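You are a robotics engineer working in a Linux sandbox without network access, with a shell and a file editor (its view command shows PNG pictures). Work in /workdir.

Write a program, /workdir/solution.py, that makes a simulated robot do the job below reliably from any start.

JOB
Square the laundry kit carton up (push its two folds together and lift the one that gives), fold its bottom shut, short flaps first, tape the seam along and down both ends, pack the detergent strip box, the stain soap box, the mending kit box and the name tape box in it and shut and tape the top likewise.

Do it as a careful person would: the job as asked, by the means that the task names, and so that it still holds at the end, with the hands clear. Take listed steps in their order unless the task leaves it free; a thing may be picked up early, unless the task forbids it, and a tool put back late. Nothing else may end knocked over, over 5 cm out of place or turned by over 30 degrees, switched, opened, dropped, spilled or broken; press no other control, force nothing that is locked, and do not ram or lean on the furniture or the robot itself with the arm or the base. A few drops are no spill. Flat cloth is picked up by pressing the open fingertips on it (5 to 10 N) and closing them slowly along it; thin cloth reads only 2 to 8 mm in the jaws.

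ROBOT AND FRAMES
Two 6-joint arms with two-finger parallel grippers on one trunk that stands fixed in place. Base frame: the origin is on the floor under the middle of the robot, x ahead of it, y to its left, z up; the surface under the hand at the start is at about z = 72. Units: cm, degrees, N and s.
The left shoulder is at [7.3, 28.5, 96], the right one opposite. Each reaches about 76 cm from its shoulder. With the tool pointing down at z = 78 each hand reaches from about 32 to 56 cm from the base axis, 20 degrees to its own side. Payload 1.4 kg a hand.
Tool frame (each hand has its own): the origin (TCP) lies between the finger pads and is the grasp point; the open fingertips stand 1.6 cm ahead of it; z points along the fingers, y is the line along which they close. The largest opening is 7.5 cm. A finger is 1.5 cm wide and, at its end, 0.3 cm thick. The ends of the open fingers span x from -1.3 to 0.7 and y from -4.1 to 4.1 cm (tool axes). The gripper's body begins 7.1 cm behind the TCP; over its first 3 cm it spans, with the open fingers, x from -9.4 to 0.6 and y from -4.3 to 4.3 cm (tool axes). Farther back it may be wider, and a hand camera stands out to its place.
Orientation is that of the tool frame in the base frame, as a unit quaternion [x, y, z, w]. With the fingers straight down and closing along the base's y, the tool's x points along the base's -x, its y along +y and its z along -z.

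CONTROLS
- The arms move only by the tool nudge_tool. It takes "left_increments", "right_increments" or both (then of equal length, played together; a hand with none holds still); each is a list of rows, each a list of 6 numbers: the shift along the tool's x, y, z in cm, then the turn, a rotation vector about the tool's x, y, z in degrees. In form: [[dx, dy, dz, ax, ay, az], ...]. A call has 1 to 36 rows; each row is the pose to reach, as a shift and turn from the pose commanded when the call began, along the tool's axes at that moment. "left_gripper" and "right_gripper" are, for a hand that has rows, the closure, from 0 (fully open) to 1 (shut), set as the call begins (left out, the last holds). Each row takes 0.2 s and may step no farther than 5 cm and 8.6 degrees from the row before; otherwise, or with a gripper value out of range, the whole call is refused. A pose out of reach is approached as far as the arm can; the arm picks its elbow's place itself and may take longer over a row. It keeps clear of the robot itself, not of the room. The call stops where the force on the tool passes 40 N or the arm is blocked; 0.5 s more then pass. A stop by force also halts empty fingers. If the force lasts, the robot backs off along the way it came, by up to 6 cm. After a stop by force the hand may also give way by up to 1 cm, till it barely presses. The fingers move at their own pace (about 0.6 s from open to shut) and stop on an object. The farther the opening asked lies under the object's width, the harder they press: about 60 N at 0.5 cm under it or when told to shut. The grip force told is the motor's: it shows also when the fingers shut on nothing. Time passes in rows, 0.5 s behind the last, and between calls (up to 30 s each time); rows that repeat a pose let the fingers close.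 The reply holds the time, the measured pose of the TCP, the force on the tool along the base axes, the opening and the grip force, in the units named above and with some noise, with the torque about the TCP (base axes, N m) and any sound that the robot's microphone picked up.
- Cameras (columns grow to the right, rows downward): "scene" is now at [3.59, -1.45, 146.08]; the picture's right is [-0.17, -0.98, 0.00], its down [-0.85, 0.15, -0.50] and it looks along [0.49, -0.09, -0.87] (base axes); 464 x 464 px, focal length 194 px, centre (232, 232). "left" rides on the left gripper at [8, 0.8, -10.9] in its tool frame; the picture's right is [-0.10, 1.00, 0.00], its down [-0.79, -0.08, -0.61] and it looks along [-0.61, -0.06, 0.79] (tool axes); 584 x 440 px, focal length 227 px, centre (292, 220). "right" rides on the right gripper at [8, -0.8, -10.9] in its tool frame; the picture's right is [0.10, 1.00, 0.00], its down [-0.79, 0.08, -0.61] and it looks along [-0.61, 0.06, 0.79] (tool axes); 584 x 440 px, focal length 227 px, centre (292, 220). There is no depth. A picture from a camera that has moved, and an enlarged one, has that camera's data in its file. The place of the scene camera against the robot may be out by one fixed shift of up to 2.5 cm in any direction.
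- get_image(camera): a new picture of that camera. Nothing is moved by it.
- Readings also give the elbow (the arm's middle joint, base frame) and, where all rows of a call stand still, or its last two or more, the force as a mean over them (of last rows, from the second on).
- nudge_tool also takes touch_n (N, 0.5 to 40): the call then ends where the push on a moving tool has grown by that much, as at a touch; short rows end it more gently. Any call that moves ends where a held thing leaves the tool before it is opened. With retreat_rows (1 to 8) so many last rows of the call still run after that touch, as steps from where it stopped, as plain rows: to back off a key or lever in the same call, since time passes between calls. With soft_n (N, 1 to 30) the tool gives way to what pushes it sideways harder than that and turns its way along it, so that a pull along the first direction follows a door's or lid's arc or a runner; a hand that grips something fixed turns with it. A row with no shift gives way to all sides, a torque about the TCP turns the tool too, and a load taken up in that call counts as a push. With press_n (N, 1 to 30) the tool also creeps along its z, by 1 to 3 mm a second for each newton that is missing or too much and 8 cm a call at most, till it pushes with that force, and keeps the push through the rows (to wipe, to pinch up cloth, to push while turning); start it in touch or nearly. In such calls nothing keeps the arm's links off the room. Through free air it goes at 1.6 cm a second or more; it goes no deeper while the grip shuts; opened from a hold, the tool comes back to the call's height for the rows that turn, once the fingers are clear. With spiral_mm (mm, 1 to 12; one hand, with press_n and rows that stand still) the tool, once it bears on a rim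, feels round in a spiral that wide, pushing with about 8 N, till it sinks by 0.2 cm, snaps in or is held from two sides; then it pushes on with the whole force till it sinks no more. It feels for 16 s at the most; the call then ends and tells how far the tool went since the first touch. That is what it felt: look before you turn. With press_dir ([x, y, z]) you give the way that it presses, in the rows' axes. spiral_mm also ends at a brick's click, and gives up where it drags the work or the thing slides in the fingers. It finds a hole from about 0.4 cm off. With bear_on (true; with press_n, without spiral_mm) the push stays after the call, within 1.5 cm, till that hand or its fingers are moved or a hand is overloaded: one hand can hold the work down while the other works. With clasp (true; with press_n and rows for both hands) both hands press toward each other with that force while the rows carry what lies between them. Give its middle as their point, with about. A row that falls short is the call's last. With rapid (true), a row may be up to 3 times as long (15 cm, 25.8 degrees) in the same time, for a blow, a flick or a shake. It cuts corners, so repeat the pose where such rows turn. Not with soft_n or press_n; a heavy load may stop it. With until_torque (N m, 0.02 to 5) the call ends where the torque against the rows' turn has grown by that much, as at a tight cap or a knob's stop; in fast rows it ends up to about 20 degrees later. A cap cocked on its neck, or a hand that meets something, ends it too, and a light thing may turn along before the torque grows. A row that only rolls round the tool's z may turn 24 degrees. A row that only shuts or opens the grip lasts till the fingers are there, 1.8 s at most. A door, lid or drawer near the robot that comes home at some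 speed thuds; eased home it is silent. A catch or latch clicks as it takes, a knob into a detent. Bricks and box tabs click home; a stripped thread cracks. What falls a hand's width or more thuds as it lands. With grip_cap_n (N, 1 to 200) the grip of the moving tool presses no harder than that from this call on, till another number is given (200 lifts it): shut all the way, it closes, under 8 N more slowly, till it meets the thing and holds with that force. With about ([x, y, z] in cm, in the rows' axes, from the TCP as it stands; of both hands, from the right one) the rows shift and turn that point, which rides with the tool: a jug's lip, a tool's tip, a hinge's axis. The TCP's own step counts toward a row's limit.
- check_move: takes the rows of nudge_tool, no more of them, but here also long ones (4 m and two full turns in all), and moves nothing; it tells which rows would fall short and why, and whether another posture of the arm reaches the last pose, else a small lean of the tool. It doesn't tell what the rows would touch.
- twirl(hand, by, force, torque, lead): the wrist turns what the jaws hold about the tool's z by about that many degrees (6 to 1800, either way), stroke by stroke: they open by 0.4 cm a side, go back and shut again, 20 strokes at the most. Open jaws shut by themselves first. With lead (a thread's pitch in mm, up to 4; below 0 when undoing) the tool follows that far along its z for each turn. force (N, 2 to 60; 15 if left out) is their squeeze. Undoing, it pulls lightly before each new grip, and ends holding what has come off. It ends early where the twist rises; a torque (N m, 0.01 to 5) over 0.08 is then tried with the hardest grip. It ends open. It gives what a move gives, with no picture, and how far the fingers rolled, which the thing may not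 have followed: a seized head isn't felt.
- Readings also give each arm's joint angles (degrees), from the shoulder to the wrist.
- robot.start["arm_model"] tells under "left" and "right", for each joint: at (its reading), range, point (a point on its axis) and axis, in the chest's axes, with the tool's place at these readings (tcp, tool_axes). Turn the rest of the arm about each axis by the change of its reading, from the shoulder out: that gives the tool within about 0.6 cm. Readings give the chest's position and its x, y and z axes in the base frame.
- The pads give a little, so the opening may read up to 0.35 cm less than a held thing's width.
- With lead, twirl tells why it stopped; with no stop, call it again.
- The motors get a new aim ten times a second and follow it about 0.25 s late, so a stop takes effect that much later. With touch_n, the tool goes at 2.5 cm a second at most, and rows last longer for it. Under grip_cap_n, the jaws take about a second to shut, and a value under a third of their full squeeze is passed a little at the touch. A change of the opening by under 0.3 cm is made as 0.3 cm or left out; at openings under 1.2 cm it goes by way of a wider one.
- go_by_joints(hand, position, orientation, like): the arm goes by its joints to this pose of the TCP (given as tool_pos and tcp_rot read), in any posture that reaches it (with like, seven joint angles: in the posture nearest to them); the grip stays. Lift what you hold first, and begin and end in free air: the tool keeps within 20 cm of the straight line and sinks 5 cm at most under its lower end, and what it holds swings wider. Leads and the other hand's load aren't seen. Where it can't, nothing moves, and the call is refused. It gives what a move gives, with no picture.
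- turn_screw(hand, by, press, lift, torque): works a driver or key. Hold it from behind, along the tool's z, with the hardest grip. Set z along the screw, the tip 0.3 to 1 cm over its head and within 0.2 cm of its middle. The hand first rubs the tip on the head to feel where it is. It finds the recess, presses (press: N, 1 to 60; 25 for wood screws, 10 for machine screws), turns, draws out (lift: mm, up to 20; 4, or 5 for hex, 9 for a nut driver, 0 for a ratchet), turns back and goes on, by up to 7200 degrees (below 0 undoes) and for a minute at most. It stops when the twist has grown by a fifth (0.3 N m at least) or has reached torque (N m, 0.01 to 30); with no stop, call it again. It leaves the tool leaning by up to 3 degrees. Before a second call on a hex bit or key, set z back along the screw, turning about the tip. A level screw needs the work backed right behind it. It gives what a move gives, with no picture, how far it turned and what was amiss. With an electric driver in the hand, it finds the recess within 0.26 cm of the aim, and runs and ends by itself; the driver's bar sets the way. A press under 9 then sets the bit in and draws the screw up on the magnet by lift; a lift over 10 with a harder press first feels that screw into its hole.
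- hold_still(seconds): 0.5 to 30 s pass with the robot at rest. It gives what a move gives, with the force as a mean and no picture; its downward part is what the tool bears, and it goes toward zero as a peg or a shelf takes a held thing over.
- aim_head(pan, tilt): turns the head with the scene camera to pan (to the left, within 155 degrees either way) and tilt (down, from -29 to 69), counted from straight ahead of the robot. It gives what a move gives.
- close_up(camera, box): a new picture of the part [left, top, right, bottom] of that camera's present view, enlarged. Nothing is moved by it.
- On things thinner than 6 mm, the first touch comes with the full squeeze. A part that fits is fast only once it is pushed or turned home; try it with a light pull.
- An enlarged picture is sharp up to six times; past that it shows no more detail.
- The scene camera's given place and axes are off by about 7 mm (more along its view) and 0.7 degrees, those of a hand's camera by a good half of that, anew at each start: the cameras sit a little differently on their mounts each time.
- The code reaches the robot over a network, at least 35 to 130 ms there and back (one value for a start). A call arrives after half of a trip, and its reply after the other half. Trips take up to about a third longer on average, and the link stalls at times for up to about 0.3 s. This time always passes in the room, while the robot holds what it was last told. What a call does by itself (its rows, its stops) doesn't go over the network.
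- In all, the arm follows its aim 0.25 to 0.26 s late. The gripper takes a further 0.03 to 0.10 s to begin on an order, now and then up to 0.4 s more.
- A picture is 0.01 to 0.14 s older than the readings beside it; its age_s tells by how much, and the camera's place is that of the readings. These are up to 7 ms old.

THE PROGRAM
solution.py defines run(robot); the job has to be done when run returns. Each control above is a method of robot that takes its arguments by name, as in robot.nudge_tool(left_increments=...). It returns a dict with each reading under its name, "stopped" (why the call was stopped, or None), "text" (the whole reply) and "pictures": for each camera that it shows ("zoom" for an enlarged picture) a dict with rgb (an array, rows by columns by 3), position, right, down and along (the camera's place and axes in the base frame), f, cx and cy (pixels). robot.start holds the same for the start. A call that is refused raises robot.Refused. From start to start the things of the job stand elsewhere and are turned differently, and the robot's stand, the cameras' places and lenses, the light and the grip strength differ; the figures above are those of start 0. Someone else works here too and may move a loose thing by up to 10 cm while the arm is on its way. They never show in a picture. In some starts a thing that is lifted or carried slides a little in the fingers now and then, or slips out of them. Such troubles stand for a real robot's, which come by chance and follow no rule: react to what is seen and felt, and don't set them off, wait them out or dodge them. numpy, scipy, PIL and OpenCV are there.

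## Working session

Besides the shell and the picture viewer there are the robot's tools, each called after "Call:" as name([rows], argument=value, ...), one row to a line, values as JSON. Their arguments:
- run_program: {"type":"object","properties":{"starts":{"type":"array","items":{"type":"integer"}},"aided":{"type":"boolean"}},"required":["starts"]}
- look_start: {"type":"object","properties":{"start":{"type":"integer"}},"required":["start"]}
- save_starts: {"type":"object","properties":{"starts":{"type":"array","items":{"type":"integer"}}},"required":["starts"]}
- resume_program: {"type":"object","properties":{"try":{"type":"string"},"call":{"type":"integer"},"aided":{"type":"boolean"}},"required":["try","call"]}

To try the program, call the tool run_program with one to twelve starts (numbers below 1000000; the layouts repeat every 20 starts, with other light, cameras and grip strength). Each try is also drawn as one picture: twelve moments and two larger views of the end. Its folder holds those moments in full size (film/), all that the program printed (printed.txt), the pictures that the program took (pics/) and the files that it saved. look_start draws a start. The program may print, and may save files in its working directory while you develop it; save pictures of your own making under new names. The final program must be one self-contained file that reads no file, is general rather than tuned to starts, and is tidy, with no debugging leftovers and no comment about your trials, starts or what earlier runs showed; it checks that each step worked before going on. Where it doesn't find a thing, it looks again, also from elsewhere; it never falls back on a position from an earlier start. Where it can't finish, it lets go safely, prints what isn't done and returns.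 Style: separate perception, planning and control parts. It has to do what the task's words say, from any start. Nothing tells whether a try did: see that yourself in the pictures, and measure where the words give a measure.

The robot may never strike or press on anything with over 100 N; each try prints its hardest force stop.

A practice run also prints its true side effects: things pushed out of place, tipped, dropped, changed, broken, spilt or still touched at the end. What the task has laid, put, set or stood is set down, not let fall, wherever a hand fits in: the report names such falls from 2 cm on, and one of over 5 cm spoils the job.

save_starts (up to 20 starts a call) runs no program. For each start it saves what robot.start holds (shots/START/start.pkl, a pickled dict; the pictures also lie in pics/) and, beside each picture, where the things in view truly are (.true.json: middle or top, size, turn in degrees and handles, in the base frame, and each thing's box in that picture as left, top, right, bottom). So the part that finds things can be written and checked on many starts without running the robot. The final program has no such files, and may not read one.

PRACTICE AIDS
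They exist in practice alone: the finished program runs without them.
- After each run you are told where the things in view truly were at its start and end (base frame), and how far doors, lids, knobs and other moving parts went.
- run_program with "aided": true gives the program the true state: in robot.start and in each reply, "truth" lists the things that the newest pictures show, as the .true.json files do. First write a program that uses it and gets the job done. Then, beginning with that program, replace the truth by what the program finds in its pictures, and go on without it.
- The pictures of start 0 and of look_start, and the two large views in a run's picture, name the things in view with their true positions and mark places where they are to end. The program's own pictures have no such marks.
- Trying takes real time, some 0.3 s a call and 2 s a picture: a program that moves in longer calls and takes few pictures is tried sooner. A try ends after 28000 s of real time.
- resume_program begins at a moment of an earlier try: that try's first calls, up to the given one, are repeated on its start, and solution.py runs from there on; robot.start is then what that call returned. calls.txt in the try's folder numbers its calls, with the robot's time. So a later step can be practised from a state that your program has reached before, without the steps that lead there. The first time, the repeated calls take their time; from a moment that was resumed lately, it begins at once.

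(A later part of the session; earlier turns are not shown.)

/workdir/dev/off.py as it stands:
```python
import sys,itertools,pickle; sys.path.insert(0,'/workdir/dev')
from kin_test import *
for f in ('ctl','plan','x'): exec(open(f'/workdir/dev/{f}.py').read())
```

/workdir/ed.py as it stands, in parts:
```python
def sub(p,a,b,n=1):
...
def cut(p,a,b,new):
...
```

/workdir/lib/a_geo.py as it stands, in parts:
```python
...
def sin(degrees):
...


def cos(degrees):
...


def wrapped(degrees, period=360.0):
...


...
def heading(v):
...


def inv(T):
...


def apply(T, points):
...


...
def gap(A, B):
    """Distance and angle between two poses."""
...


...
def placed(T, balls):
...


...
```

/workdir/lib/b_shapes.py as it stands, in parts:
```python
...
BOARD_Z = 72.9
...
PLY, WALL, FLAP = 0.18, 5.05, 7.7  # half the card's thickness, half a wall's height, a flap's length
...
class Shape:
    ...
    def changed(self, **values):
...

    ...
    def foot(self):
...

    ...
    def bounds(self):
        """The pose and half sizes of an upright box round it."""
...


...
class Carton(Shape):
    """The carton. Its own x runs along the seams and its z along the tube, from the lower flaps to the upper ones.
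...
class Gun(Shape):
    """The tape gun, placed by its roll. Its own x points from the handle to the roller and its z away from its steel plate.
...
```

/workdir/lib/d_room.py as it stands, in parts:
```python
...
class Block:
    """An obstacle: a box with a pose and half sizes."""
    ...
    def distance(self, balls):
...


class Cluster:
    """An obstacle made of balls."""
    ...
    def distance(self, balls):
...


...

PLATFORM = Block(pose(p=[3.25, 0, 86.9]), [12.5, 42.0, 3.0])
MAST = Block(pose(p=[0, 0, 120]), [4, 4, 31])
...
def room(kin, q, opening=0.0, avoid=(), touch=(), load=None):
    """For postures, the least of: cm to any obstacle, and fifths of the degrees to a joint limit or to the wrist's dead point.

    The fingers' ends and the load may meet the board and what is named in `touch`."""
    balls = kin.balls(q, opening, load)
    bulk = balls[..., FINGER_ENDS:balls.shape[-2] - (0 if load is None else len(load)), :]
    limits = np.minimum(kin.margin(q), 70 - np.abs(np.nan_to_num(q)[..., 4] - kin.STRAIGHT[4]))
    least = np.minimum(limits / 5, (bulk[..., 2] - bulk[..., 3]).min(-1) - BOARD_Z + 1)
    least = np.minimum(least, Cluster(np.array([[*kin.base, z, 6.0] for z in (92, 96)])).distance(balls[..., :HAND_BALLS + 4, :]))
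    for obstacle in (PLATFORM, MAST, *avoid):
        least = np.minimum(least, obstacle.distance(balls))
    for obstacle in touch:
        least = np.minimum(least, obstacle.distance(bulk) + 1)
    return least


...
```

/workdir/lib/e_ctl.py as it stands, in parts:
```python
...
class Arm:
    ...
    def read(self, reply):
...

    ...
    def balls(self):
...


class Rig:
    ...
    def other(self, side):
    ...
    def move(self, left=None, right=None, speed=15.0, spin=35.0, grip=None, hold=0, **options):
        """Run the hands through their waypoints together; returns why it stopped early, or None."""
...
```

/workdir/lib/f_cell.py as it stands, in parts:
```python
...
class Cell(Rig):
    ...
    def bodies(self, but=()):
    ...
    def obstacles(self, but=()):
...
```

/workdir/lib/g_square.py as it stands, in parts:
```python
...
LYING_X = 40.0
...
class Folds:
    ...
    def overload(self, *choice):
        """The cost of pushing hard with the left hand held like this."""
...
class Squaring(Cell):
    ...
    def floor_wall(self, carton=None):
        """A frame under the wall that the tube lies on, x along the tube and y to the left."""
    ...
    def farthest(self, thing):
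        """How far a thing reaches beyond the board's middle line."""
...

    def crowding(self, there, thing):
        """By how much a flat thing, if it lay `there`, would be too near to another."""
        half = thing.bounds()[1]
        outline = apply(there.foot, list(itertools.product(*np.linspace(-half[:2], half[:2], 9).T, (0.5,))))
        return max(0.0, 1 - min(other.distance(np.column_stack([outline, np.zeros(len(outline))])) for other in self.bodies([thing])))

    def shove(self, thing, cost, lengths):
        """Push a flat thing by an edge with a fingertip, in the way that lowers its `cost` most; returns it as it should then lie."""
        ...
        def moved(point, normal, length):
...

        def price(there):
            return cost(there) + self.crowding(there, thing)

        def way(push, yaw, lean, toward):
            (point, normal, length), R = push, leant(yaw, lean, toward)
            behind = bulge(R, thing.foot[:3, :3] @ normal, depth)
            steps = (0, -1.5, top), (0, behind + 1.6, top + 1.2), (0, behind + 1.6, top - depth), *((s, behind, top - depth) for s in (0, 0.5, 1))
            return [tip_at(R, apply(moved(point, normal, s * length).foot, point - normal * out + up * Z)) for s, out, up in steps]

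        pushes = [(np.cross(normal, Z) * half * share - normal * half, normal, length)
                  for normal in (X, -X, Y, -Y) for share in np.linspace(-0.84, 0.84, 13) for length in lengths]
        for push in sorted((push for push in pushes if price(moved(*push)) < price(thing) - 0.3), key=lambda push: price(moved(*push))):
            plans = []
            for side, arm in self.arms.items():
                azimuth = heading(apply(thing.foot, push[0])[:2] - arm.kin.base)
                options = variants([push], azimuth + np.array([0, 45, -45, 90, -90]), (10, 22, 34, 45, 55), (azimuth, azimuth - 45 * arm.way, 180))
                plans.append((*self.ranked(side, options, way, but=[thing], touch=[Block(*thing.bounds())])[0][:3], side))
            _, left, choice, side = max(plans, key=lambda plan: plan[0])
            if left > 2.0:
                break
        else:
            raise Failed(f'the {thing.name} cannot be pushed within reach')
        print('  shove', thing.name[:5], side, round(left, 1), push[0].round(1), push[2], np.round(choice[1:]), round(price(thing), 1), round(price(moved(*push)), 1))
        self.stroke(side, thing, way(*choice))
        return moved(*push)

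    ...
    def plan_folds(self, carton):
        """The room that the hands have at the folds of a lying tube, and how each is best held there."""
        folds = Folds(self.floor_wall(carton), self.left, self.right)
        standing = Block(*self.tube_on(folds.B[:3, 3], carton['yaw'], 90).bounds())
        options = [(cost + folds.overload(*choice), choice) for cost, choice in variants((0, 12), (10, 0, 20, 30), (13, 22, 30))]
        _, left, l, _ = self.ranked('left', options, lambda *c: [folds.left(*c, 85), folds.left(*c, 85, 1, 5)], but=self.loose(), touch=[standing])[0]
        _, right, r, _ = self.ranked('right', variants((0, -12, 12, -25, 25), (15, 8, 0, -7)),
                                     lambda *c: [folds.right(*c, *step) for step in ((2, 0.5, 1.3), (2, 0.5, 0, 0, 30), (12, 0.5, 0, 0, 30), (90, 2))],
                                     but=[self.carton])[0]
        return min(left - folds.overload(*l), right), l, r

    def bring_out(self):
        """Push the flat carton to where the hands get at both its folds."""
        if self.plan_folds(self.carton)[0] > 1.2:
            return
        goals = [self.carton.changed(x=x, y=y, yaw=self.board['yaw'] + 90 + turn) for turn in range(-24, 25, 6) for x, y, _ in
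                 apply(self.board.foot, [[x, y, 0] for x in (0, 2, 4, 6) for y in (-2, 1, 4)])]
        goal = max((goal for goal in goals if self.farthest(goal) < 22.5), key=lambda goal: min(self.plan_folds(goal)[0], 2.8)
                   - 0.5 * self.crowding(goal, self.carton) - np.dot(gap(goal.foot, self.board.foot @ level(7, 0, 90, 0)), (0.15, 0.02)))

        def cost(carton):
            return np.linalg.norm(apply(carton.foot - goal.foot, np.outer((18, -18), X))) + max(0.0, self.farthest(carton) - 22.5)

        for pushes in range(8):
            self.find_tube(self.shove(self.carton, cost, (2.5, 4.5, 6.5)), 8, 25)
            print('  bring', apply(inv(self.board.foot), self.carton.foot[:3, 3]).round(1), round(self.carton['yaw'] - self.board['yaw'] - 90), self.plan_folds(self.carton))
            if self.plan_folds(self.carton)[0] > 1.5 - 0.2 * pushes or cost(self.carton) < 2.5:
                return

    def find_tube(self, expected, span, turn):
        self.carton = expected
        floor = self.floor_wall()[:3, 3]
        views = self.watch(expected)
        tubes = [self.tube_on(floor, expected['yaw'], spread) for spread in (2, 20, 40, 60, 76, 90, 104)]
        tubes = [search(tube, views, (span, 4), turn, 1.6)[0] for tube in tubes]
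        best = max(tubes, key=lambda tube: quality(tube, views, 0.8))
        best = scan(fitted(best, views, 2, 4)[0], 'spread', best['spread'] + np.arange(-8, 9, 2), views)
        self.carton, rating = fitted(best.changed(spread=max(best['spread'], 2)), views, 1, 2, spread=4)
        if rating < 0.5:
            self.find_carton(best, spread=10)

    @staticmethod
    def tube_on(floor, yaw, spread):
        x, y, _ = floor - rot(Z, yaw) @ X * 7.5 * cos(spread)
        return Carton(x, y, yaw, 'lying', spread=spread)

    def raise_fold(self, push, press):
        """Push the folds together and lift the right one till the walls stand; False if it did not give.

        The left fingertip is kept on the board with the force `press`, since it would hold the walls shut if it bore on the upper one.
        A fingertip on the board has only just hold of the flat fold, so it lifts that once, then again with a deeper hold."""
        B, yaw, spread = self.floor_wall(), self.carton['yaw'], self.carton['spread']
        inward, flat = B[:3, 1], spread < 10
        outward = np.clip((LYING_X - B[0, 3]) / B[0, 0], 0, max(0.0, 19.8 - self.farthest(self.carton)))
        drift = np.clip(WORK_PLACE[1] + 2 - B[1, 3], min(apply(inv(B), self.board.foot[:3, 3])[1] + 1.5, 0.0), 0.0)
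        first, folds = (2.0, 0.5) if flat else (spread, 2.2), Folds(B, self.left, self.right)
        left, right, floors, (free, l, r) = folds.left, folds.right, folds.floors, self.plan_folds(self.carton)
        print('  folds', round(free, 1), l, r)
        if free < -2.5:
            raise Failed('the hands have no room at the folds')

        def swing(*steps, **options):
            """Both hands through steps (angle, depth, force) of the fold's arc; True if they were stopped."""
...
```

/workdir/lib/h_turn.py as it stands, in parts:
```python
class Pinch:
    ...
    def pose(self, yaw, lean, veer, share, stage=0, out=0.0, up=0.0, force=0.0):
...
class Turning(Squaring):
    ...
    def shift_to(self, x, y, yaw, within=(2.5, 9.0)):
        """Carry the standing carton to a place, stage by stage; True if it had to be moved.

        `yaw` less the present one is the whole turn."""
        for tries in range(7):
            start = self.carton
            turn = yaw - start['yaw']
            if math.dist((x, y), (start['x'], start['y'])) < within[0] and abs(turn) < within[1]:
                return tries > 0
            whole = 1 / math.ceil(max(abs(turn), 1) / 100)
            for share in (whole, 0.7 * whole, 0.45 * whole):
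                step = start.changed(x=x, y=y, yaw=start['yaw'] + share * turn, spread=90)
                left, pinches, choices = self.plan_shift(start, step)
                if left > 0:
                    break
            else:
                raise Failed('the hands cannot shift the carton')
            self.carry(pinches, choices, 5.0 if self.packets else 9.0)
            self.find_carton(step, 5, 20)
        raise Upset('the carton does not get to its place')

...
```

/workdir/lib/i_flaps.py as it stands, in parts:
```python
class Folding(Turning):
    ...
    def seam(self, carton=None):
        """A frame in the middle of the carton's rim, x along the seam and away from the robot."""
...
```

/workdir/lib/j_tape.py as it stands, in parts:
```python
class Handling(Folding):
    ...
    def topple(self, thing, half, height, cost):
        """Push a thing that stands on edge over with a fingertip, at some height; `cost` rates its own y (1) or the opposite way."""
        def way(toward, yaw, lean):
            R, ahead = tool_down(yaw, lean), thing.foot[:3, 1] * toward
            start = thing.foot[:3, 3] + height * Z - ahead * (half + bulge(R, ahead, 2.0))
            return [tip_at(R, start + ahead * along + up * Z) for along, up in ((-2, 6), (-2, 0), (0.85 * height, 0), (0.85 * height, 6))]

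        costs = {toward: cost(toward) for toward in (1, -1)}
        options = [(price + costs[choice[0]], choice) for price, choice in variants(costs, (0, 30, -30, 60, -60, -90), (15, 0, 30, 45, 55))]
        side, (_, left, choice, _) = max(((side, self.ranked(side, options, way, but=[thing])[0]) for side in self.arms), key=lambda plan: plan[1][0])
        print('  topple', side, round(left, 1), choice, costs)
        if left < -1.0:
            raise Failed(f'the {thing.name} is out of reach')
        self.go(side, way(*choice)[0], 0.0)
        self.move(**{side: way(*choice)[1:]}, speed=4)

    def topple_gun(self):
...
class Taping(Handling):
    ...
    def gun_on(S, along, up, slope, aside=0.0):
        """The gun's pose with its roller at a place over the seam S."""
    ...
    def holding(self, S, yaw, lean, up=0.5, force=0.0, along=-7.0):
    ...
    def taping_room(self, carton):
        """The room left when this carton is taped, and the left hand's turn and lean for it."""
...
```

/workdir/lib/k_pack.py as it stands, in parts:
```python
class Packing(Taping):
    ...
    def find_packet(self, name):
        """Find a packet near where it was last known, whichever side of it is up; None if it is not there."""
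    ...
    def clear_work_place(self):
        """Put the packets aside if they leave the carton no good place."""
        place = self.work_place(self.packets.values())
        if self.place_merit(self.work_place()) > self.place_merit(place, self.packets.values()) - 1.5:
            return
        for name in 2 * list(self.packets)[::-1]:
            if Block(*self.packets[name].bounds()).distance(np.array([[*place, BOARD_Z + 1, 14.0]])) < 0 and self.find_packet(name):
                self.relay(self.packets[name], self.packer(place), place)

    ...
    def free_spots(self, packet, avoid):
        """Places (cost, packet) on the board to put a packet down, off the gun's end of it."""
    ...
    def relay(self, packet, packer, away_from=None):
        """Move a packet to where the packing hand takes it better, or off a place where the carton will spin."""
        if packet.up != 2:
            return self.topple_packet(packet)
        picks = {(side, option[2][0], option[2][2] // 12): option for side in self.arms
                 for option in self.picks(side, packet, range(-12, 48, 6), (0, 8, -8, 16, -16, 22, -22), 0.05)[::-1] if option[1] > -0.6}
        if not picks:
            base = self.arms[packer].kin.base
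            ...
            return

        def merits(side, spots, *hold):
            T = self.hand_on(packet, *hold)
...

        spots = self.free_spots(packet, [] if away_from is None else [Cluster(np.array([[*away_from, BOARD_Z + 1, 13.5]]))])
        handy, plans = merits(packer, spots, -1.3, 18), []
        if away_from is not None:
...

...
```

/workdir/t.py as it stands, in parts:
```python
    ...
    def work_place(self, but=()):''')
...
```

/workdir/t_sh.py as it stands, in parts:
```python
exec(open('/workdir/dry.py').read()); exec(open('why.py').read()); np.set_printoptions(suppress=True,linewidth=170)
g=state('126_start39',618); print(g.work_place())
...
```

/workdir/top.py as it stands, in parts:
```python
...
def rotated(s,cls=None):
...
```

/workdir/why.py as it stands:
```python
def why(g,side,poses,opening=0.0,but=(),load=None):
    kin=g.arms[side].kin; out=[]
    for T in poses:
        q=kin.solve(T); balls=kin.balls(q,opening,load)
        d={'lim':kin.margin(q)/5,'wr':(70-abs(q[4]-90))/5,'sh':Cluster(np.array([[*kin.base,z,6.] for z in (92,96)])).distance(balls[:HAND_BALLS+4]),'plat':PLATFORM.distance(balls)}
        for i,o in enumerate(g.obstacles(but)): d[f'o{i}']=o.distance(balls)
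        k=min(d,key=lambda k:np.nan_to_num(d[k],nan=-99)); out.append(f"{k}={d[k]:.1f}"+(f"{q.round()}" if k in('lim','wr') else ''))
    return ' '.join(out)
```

View /workdir/v/m.png

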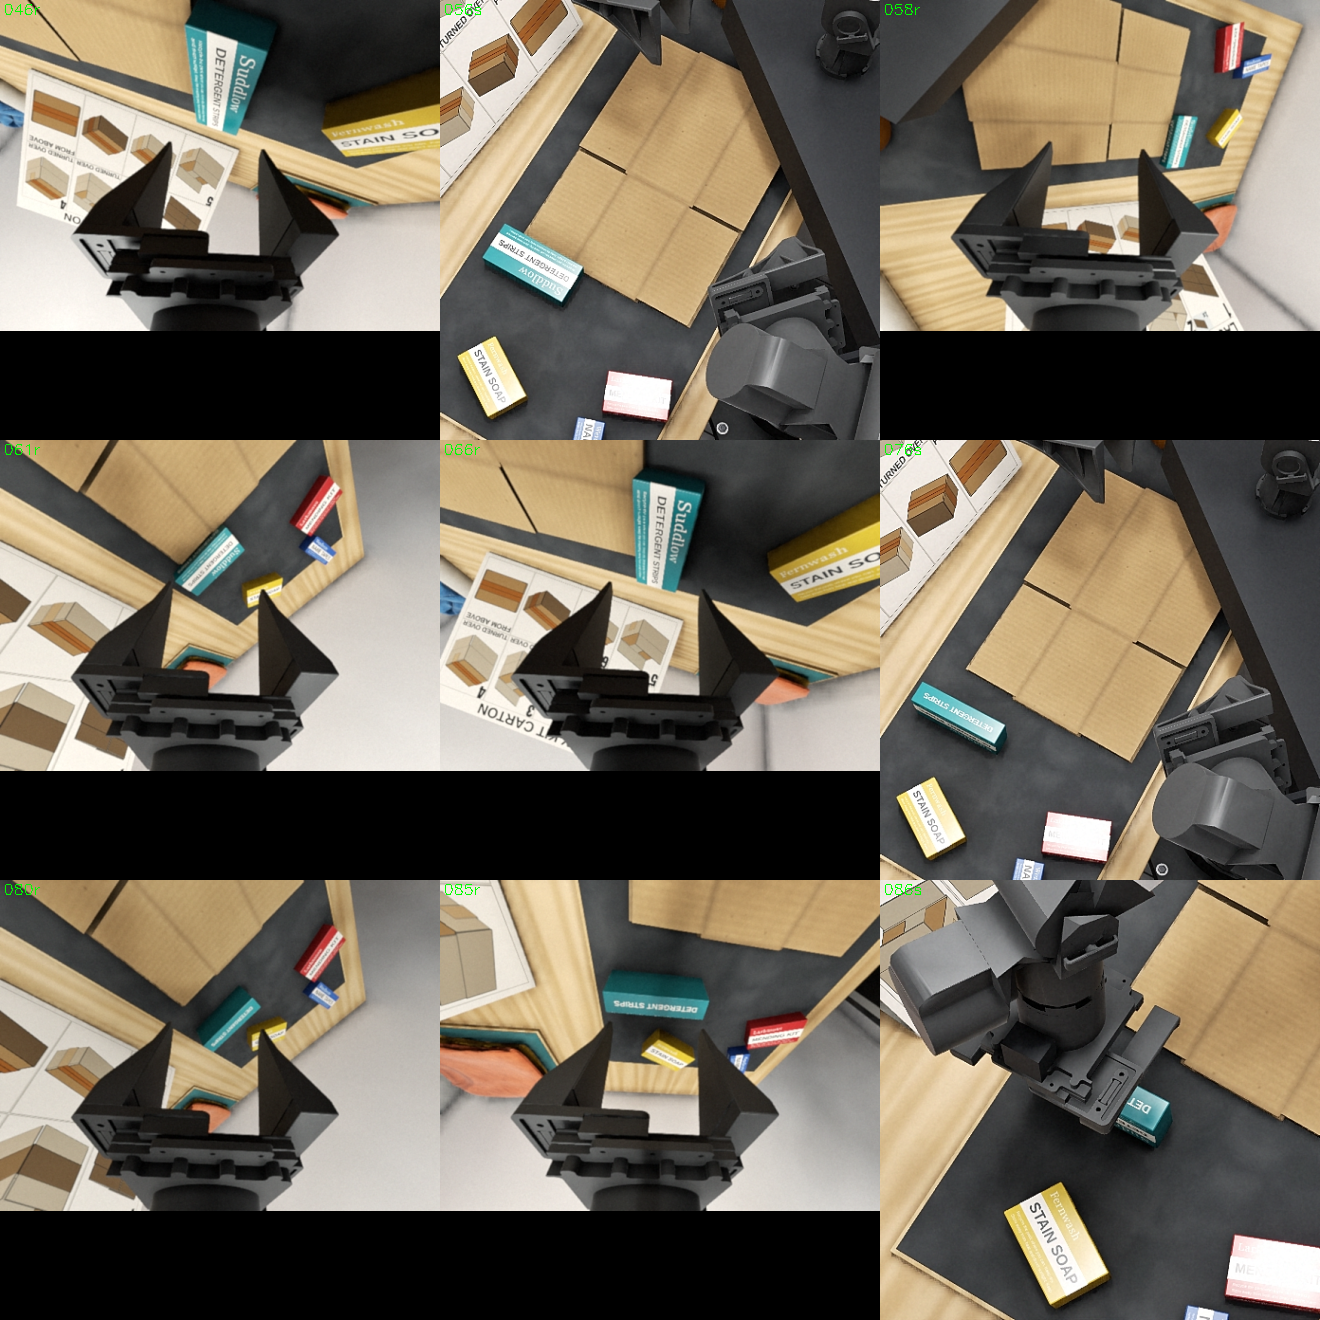

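```bash
cd /workdir; cp -r lib lib_bak19; cat ed.py; cat t3.py; cat > e1.py <<'E'
from ed import *
sub('d_', "PLATFORM = Block(pose(p=[3.25, 0, 86.9]), [12.5, 42.0, 3.0])", "PLATFORM = Block(pose(p=[3, 0, 82.5]), [12.6, 43.6, 3.1])")
sub('d_', "for z in (92, 96)]", "for z in (88, 92, 96)]")
sub('g_', """        def price(there):
            return cost(there) + self.crowding(there, thing)

""", "")
sub('g_', "for push in sorted((push for push in pushes if price(moved(*push)) < price(thing) - 0.3), key=lambda push: price(moved(*push))):",
    "for push in sorted((push for push in pushes if cost(moved(*push)) < cost(thing) - 0.3), key=lambda push: cost(moved(*push))):")
sub('g_', "round(price(thing), 1), round(price(moved(*push)), 1))", "round(cost(thing), 1), round(cost(moved(*push)), 1))")
sub('g_', '''    def crowding(self, there, thing):
        """By how much a flat thing, if it lay `there`, would be too near to another."""
        half = thing.bounds()[1]
        outline = apply(there.foot, list(itertools.product(*np.linspace(-half[:2], half[:2], 9).T, (0.5,))))
        return max(0.0, 1 - min(other.distance(np.column_stack([outline, np.zeros(len(outline))])) for other in self.bodies([thing])))
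''', '''    @staticmethod
    def crowding(thing, others):
        """By how much a flat thing is too near to some obstacles."""
        half = thing.bounds()[1]
        outline = apply(thing.foot, list(itertools.product(*np.linspace(-half[:2], half[:2], 9).T, (0.5,))))
        return max(0.0, *(1 - other.distance(np.column_stack([outline, np.zeros(len(outline))])) for other in others))

    def slide_out(self, carton):
        """How far the flat carton is slid away from the robot before it is opened."""
        B = self.floor_wall(carton)
        return np.clip((LYING_X - B[0, 3]) / B[0, 0], 0, max(0.0, 19.8 - self.farthest(carton)))
''')
sub('g_', """        return min(left - folds.overload(*l), right), l, r
""", """        rising = apply(folds.B, [[self.slide_out(carton) - WALL - FLAP, y - 15.2 * cos(angle), 15.2 * sin(angle) + 2 * PLY]
                                 for y in (-11.3, 11.3) for angle in range(24, 60, 5)])
        return min(left - folds.overload(*l), right, 0.5 + PLATFORM.distance(np.column_stack([rising, np.zeros(len(rising))]))), l, r
""")
sub('g_', "        outward = np.clip((LYING_X - B[0, 3]) / B[0, 0], 0, max(0.0, 19.8 - self.farthest(self.carton)))\n", "        outward = self.slide_out(self.carton)\n")
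cut('g_', "    def bring_out(self):", "    def find_tube(", '''    def bring_out(self):
        """Push the flat carton to where the hands get at both its folds; True if it had to be moved."""
        if self.plan_folds(self.carton)[0] > 1.2:
            return False
        goals = [self.carton.changed(x=x, y=y, yaw=self.board['yaw'] + 90 + turn) for turn in range(-36, 37, 6) for x, y, _ in
                 apply(self.board.foot, [[x, y, 0] for x in (-1, 1, 3, 5) for y in (-2, 1, 4, 7, 9)])]
        goal = max((goal for goal in goals if self.farthest(goal) < 22), key=lambda goal: min(self.plan_folds(goal)[0], 2.8)
                   - np.dot(gap(goal.foot, self.carton.foot), (0.05, 0.005)))

        def cost(carton):
            return (np.linalg.norm(apply(carton.foot - goal.foot, np.outer((18, -18), X))) + max(0.0, self.farthest(carton) - 22.5)
                    + self.crowding(carton, [Cluster(self.gun.balls())]))

        for pushes in range(10):
            self.find_tube(self.shove(self.carton, cost, (2.5, 4.5, 6.5)), 8, 25)
            print('  bring', apply(inv(self.board.foot), self.carton.foot[:3, 3]).round(1), round(self.carton['yaw'] - self.board['yaw'] - 90), self.plan_folds(self.carton))
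            if self.plan_folds(self.carton)[0] > 2.0 - 0.15 * pushes or cost(self.carton) < 2.0:
                break
        return True

''')
sub('j_', "((-2, 6), (-2, 0), (0.85 * height, 0), (0.85 * height, 6))]", "((-2, 6), (-2, 0), (2.8 + 0.55 * height, 0), (2.8 + 0.55 * height, 6))]")
sub('j_', "        self.move(**{side: way(*choice)[1:]}, speed=4)\n", "        self.move(**{side: way(*choice)[1:3]}, speed=4, hold=3)\n        self.move(**{side: way(*choice)[3]}, speed=8)\n")
sub('k_', "(0, 8, -8, 16, -16, 22, -22), 0.05)", "(0, 8, -8), 0.05)")
cut('k_', "        if not picks:", "        def merits(", '''        spinning = [] if away_from is None else [Cluster(np.array([[*away_from, BOARD_Z + 1, 13.5]]))]

        def awkward(there):
            arm = there.foot[:2, 3] - self.arms[packer].kin.base
            return (abs(np.linalg.norm(arm) - 42) + 0.08 * abs(wrapped(there['yaw'] - heading(arm), 180))
                    + 1.5 * self.crowding(there, self.bodies([packet]) + spinning) + max(0.0, self.farthest(there) - 17))

        if not picks:
            self.packets[packet.name] = self.shove(packet, awkward, (3, 6))
            return

''')
sub('k_', "        spots = self.free_spots(packet, [] if away_from is None else [Cluster(np.array([[*away_from, BOARD_Z + 1, 13.5]]))])\n", "        spots = self.free_spots(packet, spinning)\n")
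sub('k_', '''        """Put the packets aside if they leave the carton no good place."""
''', '''        """Bring the carton within reach, and put the packets aside if they leave it no good place."""
        if self.carton['spread'] < 10 and self.bring_out():
            for name, packet in list(self.packets.items()):
                if self.crowding(packet, [Block(*self.carton.bounds())]):
                    self.find_packet(name)
''')
sub('h_', '''            whole = 1 / math.ceil(max(abs(turn), 1) / 100)
            for share in (whole, 0.7 * whole, 0.45 * whole):
                step = start.changed(x=x, y=y, yaw=start['yaw'] + share * turn, spread=90)
''', '''            part = turn / math.ceil(max(abs(turn), 1) / 100)
            steps = [((x, y), 1), ((x, y), 0.7), ((x, y), 0.45)] + [(self.work_place(), share) for share in (1, 0.7, 0.45, 0.2)]
            for place, share in steps:
                step = start.changed(x=place[0], y=place[1], yaw=start['yaw'] + share * part, spread=90)
''')
E
python3 e1.py; python3 t3.py "(0,9,10)" 2>&1 | cut -c1-170 | tail -120
```

```text
def sub(p,a,b,n=1):
    p='/workdir/lib/'+p if '/' not in p else p
    import glob; p=glob.glob(p+'*')[0]
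    s=open(p).read(); assert s.count(a)>=1,(p,a); open(p,'w').write(s.replace(a,b) if n==0 else s.replace(a,b,n))
def cut(p,a,b,new):
    import glob; p=glob.glob('/workdir/lib/'+p+'*')[0]
    s=open(p).read(); i=s.index(a); j=s.index(b,i) if b else len(s); open(p,'w').write(s[:i]+new+s[j:])
exec(open('/workdir/t_flat.py').read().split("if __name__")[0]); exec(open('why.py').read())
def mock(g):
    g.stroke=g.take=lambda *a:None; g.set_down=lambda side,p:g.packets.__setitem__(p.name,p); g.find_packet=lambda n:g.packets[n]
    def ft(e,*a,**k): g.carton=e
    g.find_tube=g.find_carton=ft
    def carry(*a): print('c',end='')
    g.find_gun=lambda:None; g.take_gun=lambda *a:None; g.lay_gun=lambda p:setattr(g,'gun',p)
    g.carry=carry; ps=g.plan_shift
    def plan_shift(a,b):
        r=ps(a,b); print(f"[{b['yaw']-a['yaw']:.0f}:{r[0]:.1f}]",end=''); return r
    g.plan_shift=plan_shift
def dry(s):
    g=rotated(s); mock(g); print('==',s); g.home=g.gun; ims=[]
    g.clear_work_place(); g.bring_out(); ims.append(topview(g,size=400))
    B=g.floor_wall(); B=B@pose(p=[np.clip((LYING_X - B[0, 3]) / B[0, 0], 0, max(0.0, 19.8 - g.farthest(g.carton))),0,0])
    g.carton=g.tube_on(B[:3,3],g.carton['yaw'],90); g.make_way=stop; p=g.work_place()
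    try: g.stand_up(p)
    except Stop: pass
    g.carton=Carton(*p,-19,'stilts',**dict.fromkeys(Carton.UPPER,90)); print('  place',p.round(),apply(inv(g.board.foot),[*p,0])[:2].round(1),round(g.spinning_room(p),1))
    for stance in ('stilts','upright'):
        g.carton=Carton(*p,-19,stance,**dict.fromkeys(Carton.UPPER,90))
        spot=g.taping_spot(); print('  tape',spot.foot[:2,3].round(),spot['yaw'],round(g.taping_room(spot)[0],1),end=' ')
        if stance=='stilts':
            rack=g.gun_place(spot); print('rack',np.round(list(rack.values.values()))); g.move_gun(rack)
        try:
            for t in (0,-180): g.shift_to(spot['x'],spot['y'],spot['yaw']+t)
        except Failed as e: print(e)
        print()
        if stance=='stilts':
            g.carton=Carton(*p,0,'upright'); side,sp=g.packing_spot(); g.carton=sp; print('  fill',side,sp.foot[:2,3].round(),sp['yaw'],end=' '); ims.append(topview(g,size=400))
            for n in Packet.KINDS:
                for attempt in range(6):
                    left=g.plan_packing(side,g.packets[n])[1]; print(n[:4],round(left,1),end=' ')
                    if left < -0.3 and attempt < 2 or left < -1.5: g.relay(g.packets[n],side)
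                    else: break
                del g.packets[n]
            print()
    r=g.resting_place(g.home); print('  home',np.round(gap(r.foot,g.home.foot),1)); g.move_gun(r)
    return np.vstack(ims)
cv2.imwrite('v/m.png',np.hstack([dry(s) for s in eval(sys.argv[1])]))
== 0
  shove carto right 2.5 [-18.6  -8.9   0. ] 4.5 [ 45.  10. 180.] 17.9 12.2
  bring [-1.3  3.9  0. ] 10 (np.float64(-0.32843165984544065), (0, 20, 22), (0, -7))
  shove carto right 3.0 [-18.6 -10.7   0. ] 6.5 [ 55.  10. -35.] 12.2 5.0
  bring [-2.4  7.4  0. ] 26 (np.float64(1.9510763956667514), (0, 10, 13), (-25, -7))
  relay mendi right -0.1 (0, 1.3, 24, -8) [ 43.   1. -30.]
  relay deter right 3.2 (0, 1.3, 12, 0) [ 55. -20.  60.]
  stand right 1.7 [ 3. 50. -1. 44.] [-90.  34. -15.] 1.5
  place [ 34. -15.] [-6.  12.5] 1.8
  tape [ 34. -15.] -58 3.4 rack [ 24. -45.  41.]
  gun (0, 0, 1) [  8. -53. -47.] 1.2 0 [ 24. -45.  41.] [0 0 1]
[-39:4.0]c[-90:3.8]c[-90:3.8]c
  fill right [ 28. -26.] -35.0 dete 2.3 stai -99.0   relay stain left 1.9 (180, -2.6, 42, 8) [ 54. -13. -30.]
stai 1.8 mend 2.8 name 3.8 
  tape [ 38. -13.] -66 2.2 [-47:0.5]c[-90:0.3]c[-90:4.0]c
  home [ 1.2 19. ]
  gun (0, 0, 1) [ 24. -45.  41.] 0.4 0 [  9. -52. -28.] [0 0 1]
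== 9
  shove carto right 2.5 [-18.6  -8.9   0. ] 6.5 [-88.  10. -43.] 13.6 4.9
  bring [-1.5  5.2  0. ] 15 (np.float64(1.2036296635602088), (0, 10, 22), (-25, -7))
  shove carto right 3.7 [-18.6 -10.7   0. ] 2.5 [ 61.  10. -29.] 4.9 2.1
  bring [-2.   6.5  0. ] 21 (np.float64(2.393960025791089), (0, 10, 13), (-25, -7))
  relay mendi right 0.8 (0, 0, 36, 8) [ 62.  -8. -30.]
  stand right 3.1 [ 3. 35. -1. 30.] [-72.  39. -17.] 2.7
  place [ 36. -16.] [-4.5 12.5] 3.4
  tape [ 36. -16.] -58 3.3 rack [ 26. -45.  43.]
  gun (0, 0, 1) [ 11. -54. -45.] 2.2 12 [ 26. -45.  43.] [0 0 1]
[-39:3.1]c[-90:4.0]c[-90:4.0]c
  fill right [ 30. -27.] -33.0 dete 2.2 stai -99.0   relay stain left 4.4 (0, 1.3, 36, 0) [49. -7.  0.]
stai 2.1 mend 1.6 name 3.8 
  tape [ 39. -13.] -66 2.4 [-47:-0.9][-33:4.0]c[-14:4.0]c[-90:-0.0][-63:4.0]c[-58:4.0]c[-58:-1.7][-41:4.0]c[-18:3.5]c
  home [ 1.2 19. ]
  gun (0, 0, 1) [ 26. -45.  43.] 1.9 0 [ 11. -53. -26.] [0 0 1]
== 10
  shove carto right 3.8 [-18.6 -10.7   0. ] 6.5 [50. 10.  5.] 14.1 7.4
  bring [-1.5  4.6  0. ] 15 (np.float64(1.6316212869946387), (0, 10, 22), (-25, -7))
  shove carto left 4.0 [18.6 10.7  0. ] 4.5 [-50.  10. -95.] 7.4 3.8
  bring [-0.6  2.2  0. ] 26 (np.float64(0.43393277918016615), (0, 10, 13), (0, -7))
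  shove carto right 2.9 [ 2.6 12.8  0. ] 2.5 [ 83.  34. 180.] 3.8 3.2
  bring [1.6 3.2 0. ] 24 (np.float64(1.0477452492267698), (0, 10, 13), (-12, 0))
  shove carto right 2.8 [-18.6  -7.1   0. ] 2.5 [-29.  34. -29.] 3.2 1.4
  bring [0.8 4.9 0. ] 29 (np.float64(2.5177297492419575), (0, 10, 13), (-25, 8))
  stand right 2.4 [ 3. 35. -1. 44.] [-72.  35. -17.] 0.2
  place [ 35. -17.] [-4.5 10. ] 3.3
  tape [ 35. -17.] -58 3.4 rack [ 27. -44.  44.]
  gun (0, 0, 1) [ 12. -53. -44.] 1.3 0 [ 27. -44.  44.] [0 0 1]
[-39:3.2]c[-90:3.9]c[-90:4.0]c
  fill right [ 31. -25.] -32.0 dete 0.6 stai -99.0   shove stain left 3.0 [ 1.2 -2.6  0. ] 6 [ 61.  55. -29.] 27.8 24.0
stai 0.2 mend 1.9 name 3.8 
  tape [ 39. -12.] -66 2.5 [-47:-0.2][-33:4.0]c[-14:3.9]c[-90:0.5]c[-90:3.0]c
  home [ 1.2 19. ]
  gun (0, 0, 1) [ 27. -44.  44.] 1.4 0 [ 12. -52. -25.] [0 0 1]
```

```bash
cd /workdir; cat > t4.py <<'E'
exec(open('/workdir/dry.py').read()); exec(open('why.py').read()); exec(open('top.py').read())
for s in (19,18,5,13):
    g=rotated(s); p=g.work_place(); print(s,g.board.values,p.round())
    for stance in ('stilts','upright'):
        g.carton=Carton(*p,-19,stance,**dict.fromkeys(Carton.UPPER,90))
        for dx,dy in ((0,0),(2.5,0),(0,3),(2.5,3),(0,6),(0,-3)):
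            print(stance[:3],dx,dy,[round(float(g.taping_room(g.carton.changed(x=p[0]+dx,y=p[1]+dy,yaw=yaw))[0]),1) for yaw in (-50,-58,-66,-74,-82,-90)])
        if s==19:
            c=g.carton.changed(yaw=-78); S=g.seam(c); load=placed(inv(g.WORKING),Gun.BALLS)
            print(why(g,'right',[g.gun_on(S,*st[:3])@g.WORKING for st in g.STRIP],but=[g.carton,g.gun],load=load))
            print(why(g,'left',[g.holding(S,0,l,1.5) for l in (35,45,55)],but=[g.carton,g.gun]))
E
python3 t4.py
```

```text
19 {'x': 35.4, 'y': -2.3, 'yaw': -2.0} [ 37. -10.]
sti 0 0 [4.0, 3.7, 1.3, -99.0, -99.0, -99.0]
sti 2.5 0 [2.5, 4.0, 1.2, -99.0, -99.0, -99.0]
sti 0 3 [4.0, 2.5, -99.0, -99.0, -99.0, -99.0]
sti 2.5 3 [2.6, 2.4, -99.0, -99.0, -99.0, -99.0]
sti 0 6 [3.5, -0.7, -99.0, -99.0, -99.0, -99.0]
sti 0 -3 [4.0, 4.0, 2.9, -0.3, -99.0, -99.0]
lim=10.2[  2. -27. 124.  18.  83. -11.] lim=9.4[  5. -27. 128.  14.  86.  -8.] lim=9.4[ 14. -28. 128.  15.  94.  -5.] lim=10.5[ 17. -27. 123.  19.  98.  -5.] wr=11.4[ 21. -25. 113.  27. 103.  -6.] wr=9.6[ 30. -23. 111.  28. 112.  -5.] wr=7.3[ 41. -19. 109.  29. 124.  -3.] wr=5.0[ 52. -10. 103.  31. 135.   0.] wr=1.3[ 69.  19.  74.  48. 153.  10.] lim=-36.0[ 69.  nan  nan  nan 153.  10.]
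wr=10.2[ 43.  17.  99.  34.  71. -30.] wr=8.9[ 41.  11. 111.  19.  65. -28.] wr=7.6[ 38.   8. 122.   2.  58. -26.]
upr 0 0 [2.7, 3.7, 2.6, 1.7, 1.0, -99.0]
upr 2.5 0 [0.3, 2.9, 3.2, 2.2, 1.0, -99.0]
upr 0 3 [2.8, 3.5, 2.4, 1.5, -99.0, -99.0]
upr 2.5 3 [0.4, 3.0, 3.0, 2.0, -99.0, -99.0]
upr 0 6 [2.9, 3.3, 2.2, -1.9, -99.0, -99.0]
upr 0 -3 [2.6, 4.0, 2.9, 1.9, 1.2, -1.4]
lim=6.8[  2. -26. 141.   0.  83. -11.] lim=6.2[  5. -26. 144.  -4.  86.  -8.] lim=6.1[ 14. -26. 144.  -3.  94.  -5.] lim=7.0[ 17. -27. 140.   2.  98.  -5.] lim=8.7[ 21. -27. 131.  11. 103.  -6.] lim=9.0[ 30. -25. 130.  12. 112.  -5.] wr=7.3[ 41. -20. 127.  12. 124.  -3.] wr=5.0[ 52. -11. 121.  14. 135.   0.] wr=1.3[ 69.  18.  92.  31. 153.  10.] wr=1.3[ 69.  24.  55.  62. 153.  10.]
wr=10.2[ 43.  23. 110.  18.  71. -30.] wr=8.9[ 41.  19. 120.   2.  65. -28.] wr=7.6[ 38.  18. 130. -16.  58. -26.]
18 {'x': 39.8, 'y': -6.2, 'yaw': -1.0} [37. -9.]
sti 0 0 [4.0, 3.6, -0.1, -99.0, -99.0, -99.0]
sti 2.5 0 [4.0, 3.7, -0.2, -99.0, -99.0, -99.0]
sti 0 3 [4.0, 1.5, -99.0, -99.0, -99.0, -99.0]
sti 2.5 3 [4.0, 1.3, -99.0, -99.0, -99.0, -99.0]
sti 0 6 [2.6, -99.0, -99.0, -99.0, -99.0, -99.0]
sti 0 -3 [4.0, 3.9, 2.8, -99.0, -99.0, -99.0]
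upr 0 0 [4.0, 3.6, 2.6, 1.7, -1.0, -99.0]
upr 2.5 0 [4.0, 4.0, 3.1, 2.1, -1.1, -99.0]
upr 0 3 [4.0, 3.4, 2.4, 1.3, -99.0, -99.0]
upr 2.5 3 [4.0, 4.0, 2.9, 1.2, -99.0, -99.0]
upr 0 6 [3.2, 3.2, 2.2, -99.0, -99.0, -99.0]
upr 0 -3 [4.0, 3.9, 2.8, 1.9, 1.1, -99.0]
5 {'x': 40.6, 'y': -18.8, 'yaw': 2.0} [36. -9.]
sti 0 0 [0.4, 0.1, 0.2, -99.0, -99.0, -99.0]
sti 2.5 0 [1.5, 1.3, 0.3, -99.0, -99.0, -99.0]
sti 0 3 [-1.9, -1.2, -99.0, -99.0, -99.0, -99.0]
sti 2.5 3 [-0.6, 0.2, -99.0, -99.0, -99.0, -99.0]
sti 0 6 [-3.5, -99.0, -99.0, -99.0, -99.0, -99.0]
sti 0 -3 [1.9, 2.0, 2.6, -99.0, -99.0, -99.0]
upr 0 0 [1.4, 1.3, 2.2, 1.5, -0.5, -99.0]
upr 2.5 0 [2.0, 2.2, 2.9, 2.0, -0.4, -99.0]
upr 0 3 [-0.6, -0.4, 0.7, 1.3, -99.0, -99.0]
upr 2.5 3 [0.6, 0.8, 1.9, 1.6, -99.0, -99.0]
upr 0 6 [-2.4, -1.4, -0.4, -99.0, -99.0, -99.0]
upr 0 -3 [1.9, 2.0, 2.6, 1.7, 1.0, -99.0]
13 {'x': 34.9, 'y': -16.6, 'yaw': -1.0} [37. -9.]
sti 0 0 [1.8, 2.3, 0.5, -99.0, -99.0, -99.0]
sti 2.5 0 [2.7, 3.5, 0.4, -99.0, -99.0, -99.0]
sti 0 3 [2.0, 1.9, -99.0, -99.0, -99.0, -99.0]
sti 2.5 3 [2.0, 1.8, -99.0, -99.0, -99.0, -99.0]
sti 0 6 [1.0, -99.0, -99.0, -99.0, -99.0, -99.0]
sti 0 -3 [4.0, 3.4, 2.8, -1.6, -99.0, -99.0]
upr 0 0 [3.0, 3.5, 2.6, 1.6, -0.1, -99.0]
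upr 2.5 0 [0.6, 3.3, 3.1, 2.1, -0.2, -99.0]
upr 0 3 [2.0, 2.5, 2.4, 1.5, -99.0, -99.0]
upr 2.5 3 [0.7, 3.4, 2.9, 1.8, -99.0, -99.0]
upr 0 6 [2.0, 2.8, 2.2, -99.0, -99.0, -99.0]
upr 0 -3 [3.0, 3.9, 2.8, 1.9, 1.1, -99.0]
```

```bash
cd /workdir; grep -l "cannot be taken" runs/1[12]*/log.txt runs/13*/log.txt; for d in $(grep -l "cannot be taken" runs/1[12]*/log.txt runs/13*/log.txt); do echo $d; tail -7 $d | cut -c1-150; done; sed -n 1,60p lib/b_shapes.py; sed -n 137,156p lib/b_shapes.py; grep -n "def bulge" -A12 lib/a_geo.py;  grep -n "def leant" -A8 lib/a_geo.py; grep -n "def tool_down" -A8 lib/a_geo.py
```

```text
runs/120_start25/log.txt
runs/120_start33/log.txt
runs/130_start39/log.txt
runs/120_start25/log.txt
the tape gun cannot be taken where it lies; trying again
  fit tape g 0.54 2 
the tape gun cannot be taken where it lies; trying again
  fit tape g 0.52 2 
the tape gun cannot be taken where it lies; trying again
#263 511s tape_e 37,-15,86/-39 Bb=91 Fb=90 Lw=87 | 37,-15/-37 90,90,90,90,90 rip snap thud
Stopped: it went wrong too often. Not done: tape the bottom; turn the carton over; pack the four boxes; fold the top shut; tape the top; put the tape 
runs/120_start33/log.txt
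  fit tape g 0.42 2 
  fit tape g 0.48 3 
the tape gun cannot be taken where it lies; trying again
  fit tape g 0.5 2 
the tape gun cannot be taken where it lies; trying again
#271 554s tape_e 36,-10,86/-37 Bb=91 Fb=91 | 36,-11/-39 90,90,90,90,90 rip snap
Stopped: it went wrong too often. Not done: tape the bottom; turn the carton over; pack the four boxes; fold the top shut; tape the top; put the tape 
runs/130_start39/log.txt
  gun (0.375, -0.927, 0) [  49.  -31. -169.] -7.9 0 [ 31. -39. 146.] [ 0.21 -0.52  0.83]
  topple right 4.0 (-1, 0, 30) {1: np.float64(14.58427475063322), -1: np.float64(10.224937211217075)}
  fit tape g 0.49 1 (0.375, -0.927, 0)
  fit tape g 0.42 1 (0.375, -0.927, 0)
  gun (0, 0, 1) [ 49. -23. 150.] -6.6 0 [ 40. -33.  86.] [0 0 1]
#267 570s tape_e 33,-3,86/-53 Lw=87 | 37,-8/-51 90,90,90,90,90 thud
Stopped: the tape gun cannot be taken where it lies. Not done: tape the bottom; turn the carton over; pack the four boxes; fold the top shut; tape the


# ======================================================================================
# The things of the job, as models made of boxes
# ======================================================================================

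BOARD_Z = 72.9
HALF = np.array([11.36, 7.86])    # half the carton's outer length and width
PLY, WALL, FLAP = 0.18, 5.05, 7.7  # half the card's thickness, half a wall's height, a flap's length
CORNERS = np.array(list(itertools.product((-1, 1), repeat=3)))


class Shape:
    """A thing with named parameters, the first three of which are its place and turn on the board."""
    COLOURS = ()
    SPACING = 1.2

    def __init__(self, x, y, yaw, **others):
        self.values = dict(x=x, y=y, yaw=yaw, **others)

    def __getitem__(self, name):
        return self.values[name]

    def changed(self, **values):
        twin = object.__new__(type(self))
        twin.__dict__.update(self.__dict__, values={**self.values, **values})
        return twin

    @property
    def foot(self):
        return level(self['x'], self['y'], self['yaw'], BOARD_Z)

    def parts(self):
        """The poses and half sizes of its boxes."""
        raise NotImplementedError

    def corners(self):
        T, half = self.parts()
        return ((CORNERS * half[:, None]) @ np.swapaxes(T[:, :3, :3], 1, 2) + T[:, None, :3, 3]).reshape(-1, 3)

    def rings(self):
        """Round outlines: (part, height over the part's middle, radius); the part's box lies within the rims among them."""
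        return []

    def bounds(self):
        """The pose and half sizes of an upright box round it."""
        corners = apply(inv(self.foot), self.corners())
        low, high = corners.min(0), corners.max(0)
        return self.foot @ pose(p=(low + high) / 2), (high - low) / 2


class Board(Shape):
    """The black face of the work board; x points away from the robot."""
    COLOURS = ('dark',)
    SPACING = 2.5

    def parts(self):
        return (self.foot @ pose(p=[0, 0, -0.01]))[None], np.array([[16.5, 43.5, 0.01]])


    def __init__(self, x, y, yaw, up=FLAT):
        super().__init__(x, y, yaw)
        self.up = up

    @property
    def frame(self):
        up = unit(self.up)
        ahead = unit(X - up * up[0])
        R = np.array([ahead, np.cross(up, ahead), up])
        return self.foot @ pose(R, [*(-self.MIDDLE * R[:2, 2]), -(self.HULL @ up).min()])

    def parts(self):
        T = self.frame @ np.array([pose(p=self.HANDLE), pose(p=[0, 0, self.MIDDLE]), pose(p=self.ROLLER)])
        return T, np.array([[6.4, 1.15, 1.3], [3.9, 3.9, 2.4], [0.8, 0.8, 2.4]])

    def rings(self):
        return [(1, 2.45, 5.45), (1, -2.45, 5.45), (1, 2.5, 3.8)]

    def balls(self):
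        return placed(self.frame, self.BALLS)
138:def bulge(R, toward, height):
139-    """How far the shut fingers stand out beyond their tip, toward a wall that rises `height` above the tip."""
140-    points = (SHUT - TIP) @ R.T
141-    return float((points[points[:, 2] <= max(height, 1.0)] @ toward).max())
142-
143-
144-def tip_at(R, p, tip=TIP):
145-    return pose(R, np.asarray(p, float) - R @ tip)
146-
147-
148-class Kinematics:
149-    """One arm in the base frame: yaw, three pitches, wrist yaw and roll. Takes arrays of postures and poses."""
150-    USED = [0, 1, 3, 4, 5, 6]
133:def leant(yaw, lean, toward):
134-    """Tool axes pointing down and turned by yaw, the fingers then leant toward a heading."""
135-    return rot(rot(Z, toward) @ Y, -lean) @ tool_down(yaw)
136-
137-
138-def bulge(R, toward, height):
139-    """How far the shut fingers stand out beyond their tip, toward a wall that rises `height` above the tip."""
140-    points = (SHUT - TIP) @ R.T
141-    return float((points[points[:, 2] <= max(height, 1.0)] @ toward).max())
128:def tool_down(yaw=0.0, lean=0.0, tilt=0.0):
129-    """Tool axes pointing down, the fingers leant forward and tilted to the left, then turned by yaw."""
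130-    return rot(Z, yaw) @ rot(X, tilt) @ rot(Y, 180 - lean)
131-
132-
133-def leant(yaw, lean, toward):
134-    """Tool axes pointing down and turned by yaw, the fingers then leant toward a heading."""
135-    return rot(rot(Z, toward) @ Y, -lean) @ tool_down(yaw)
136-
```

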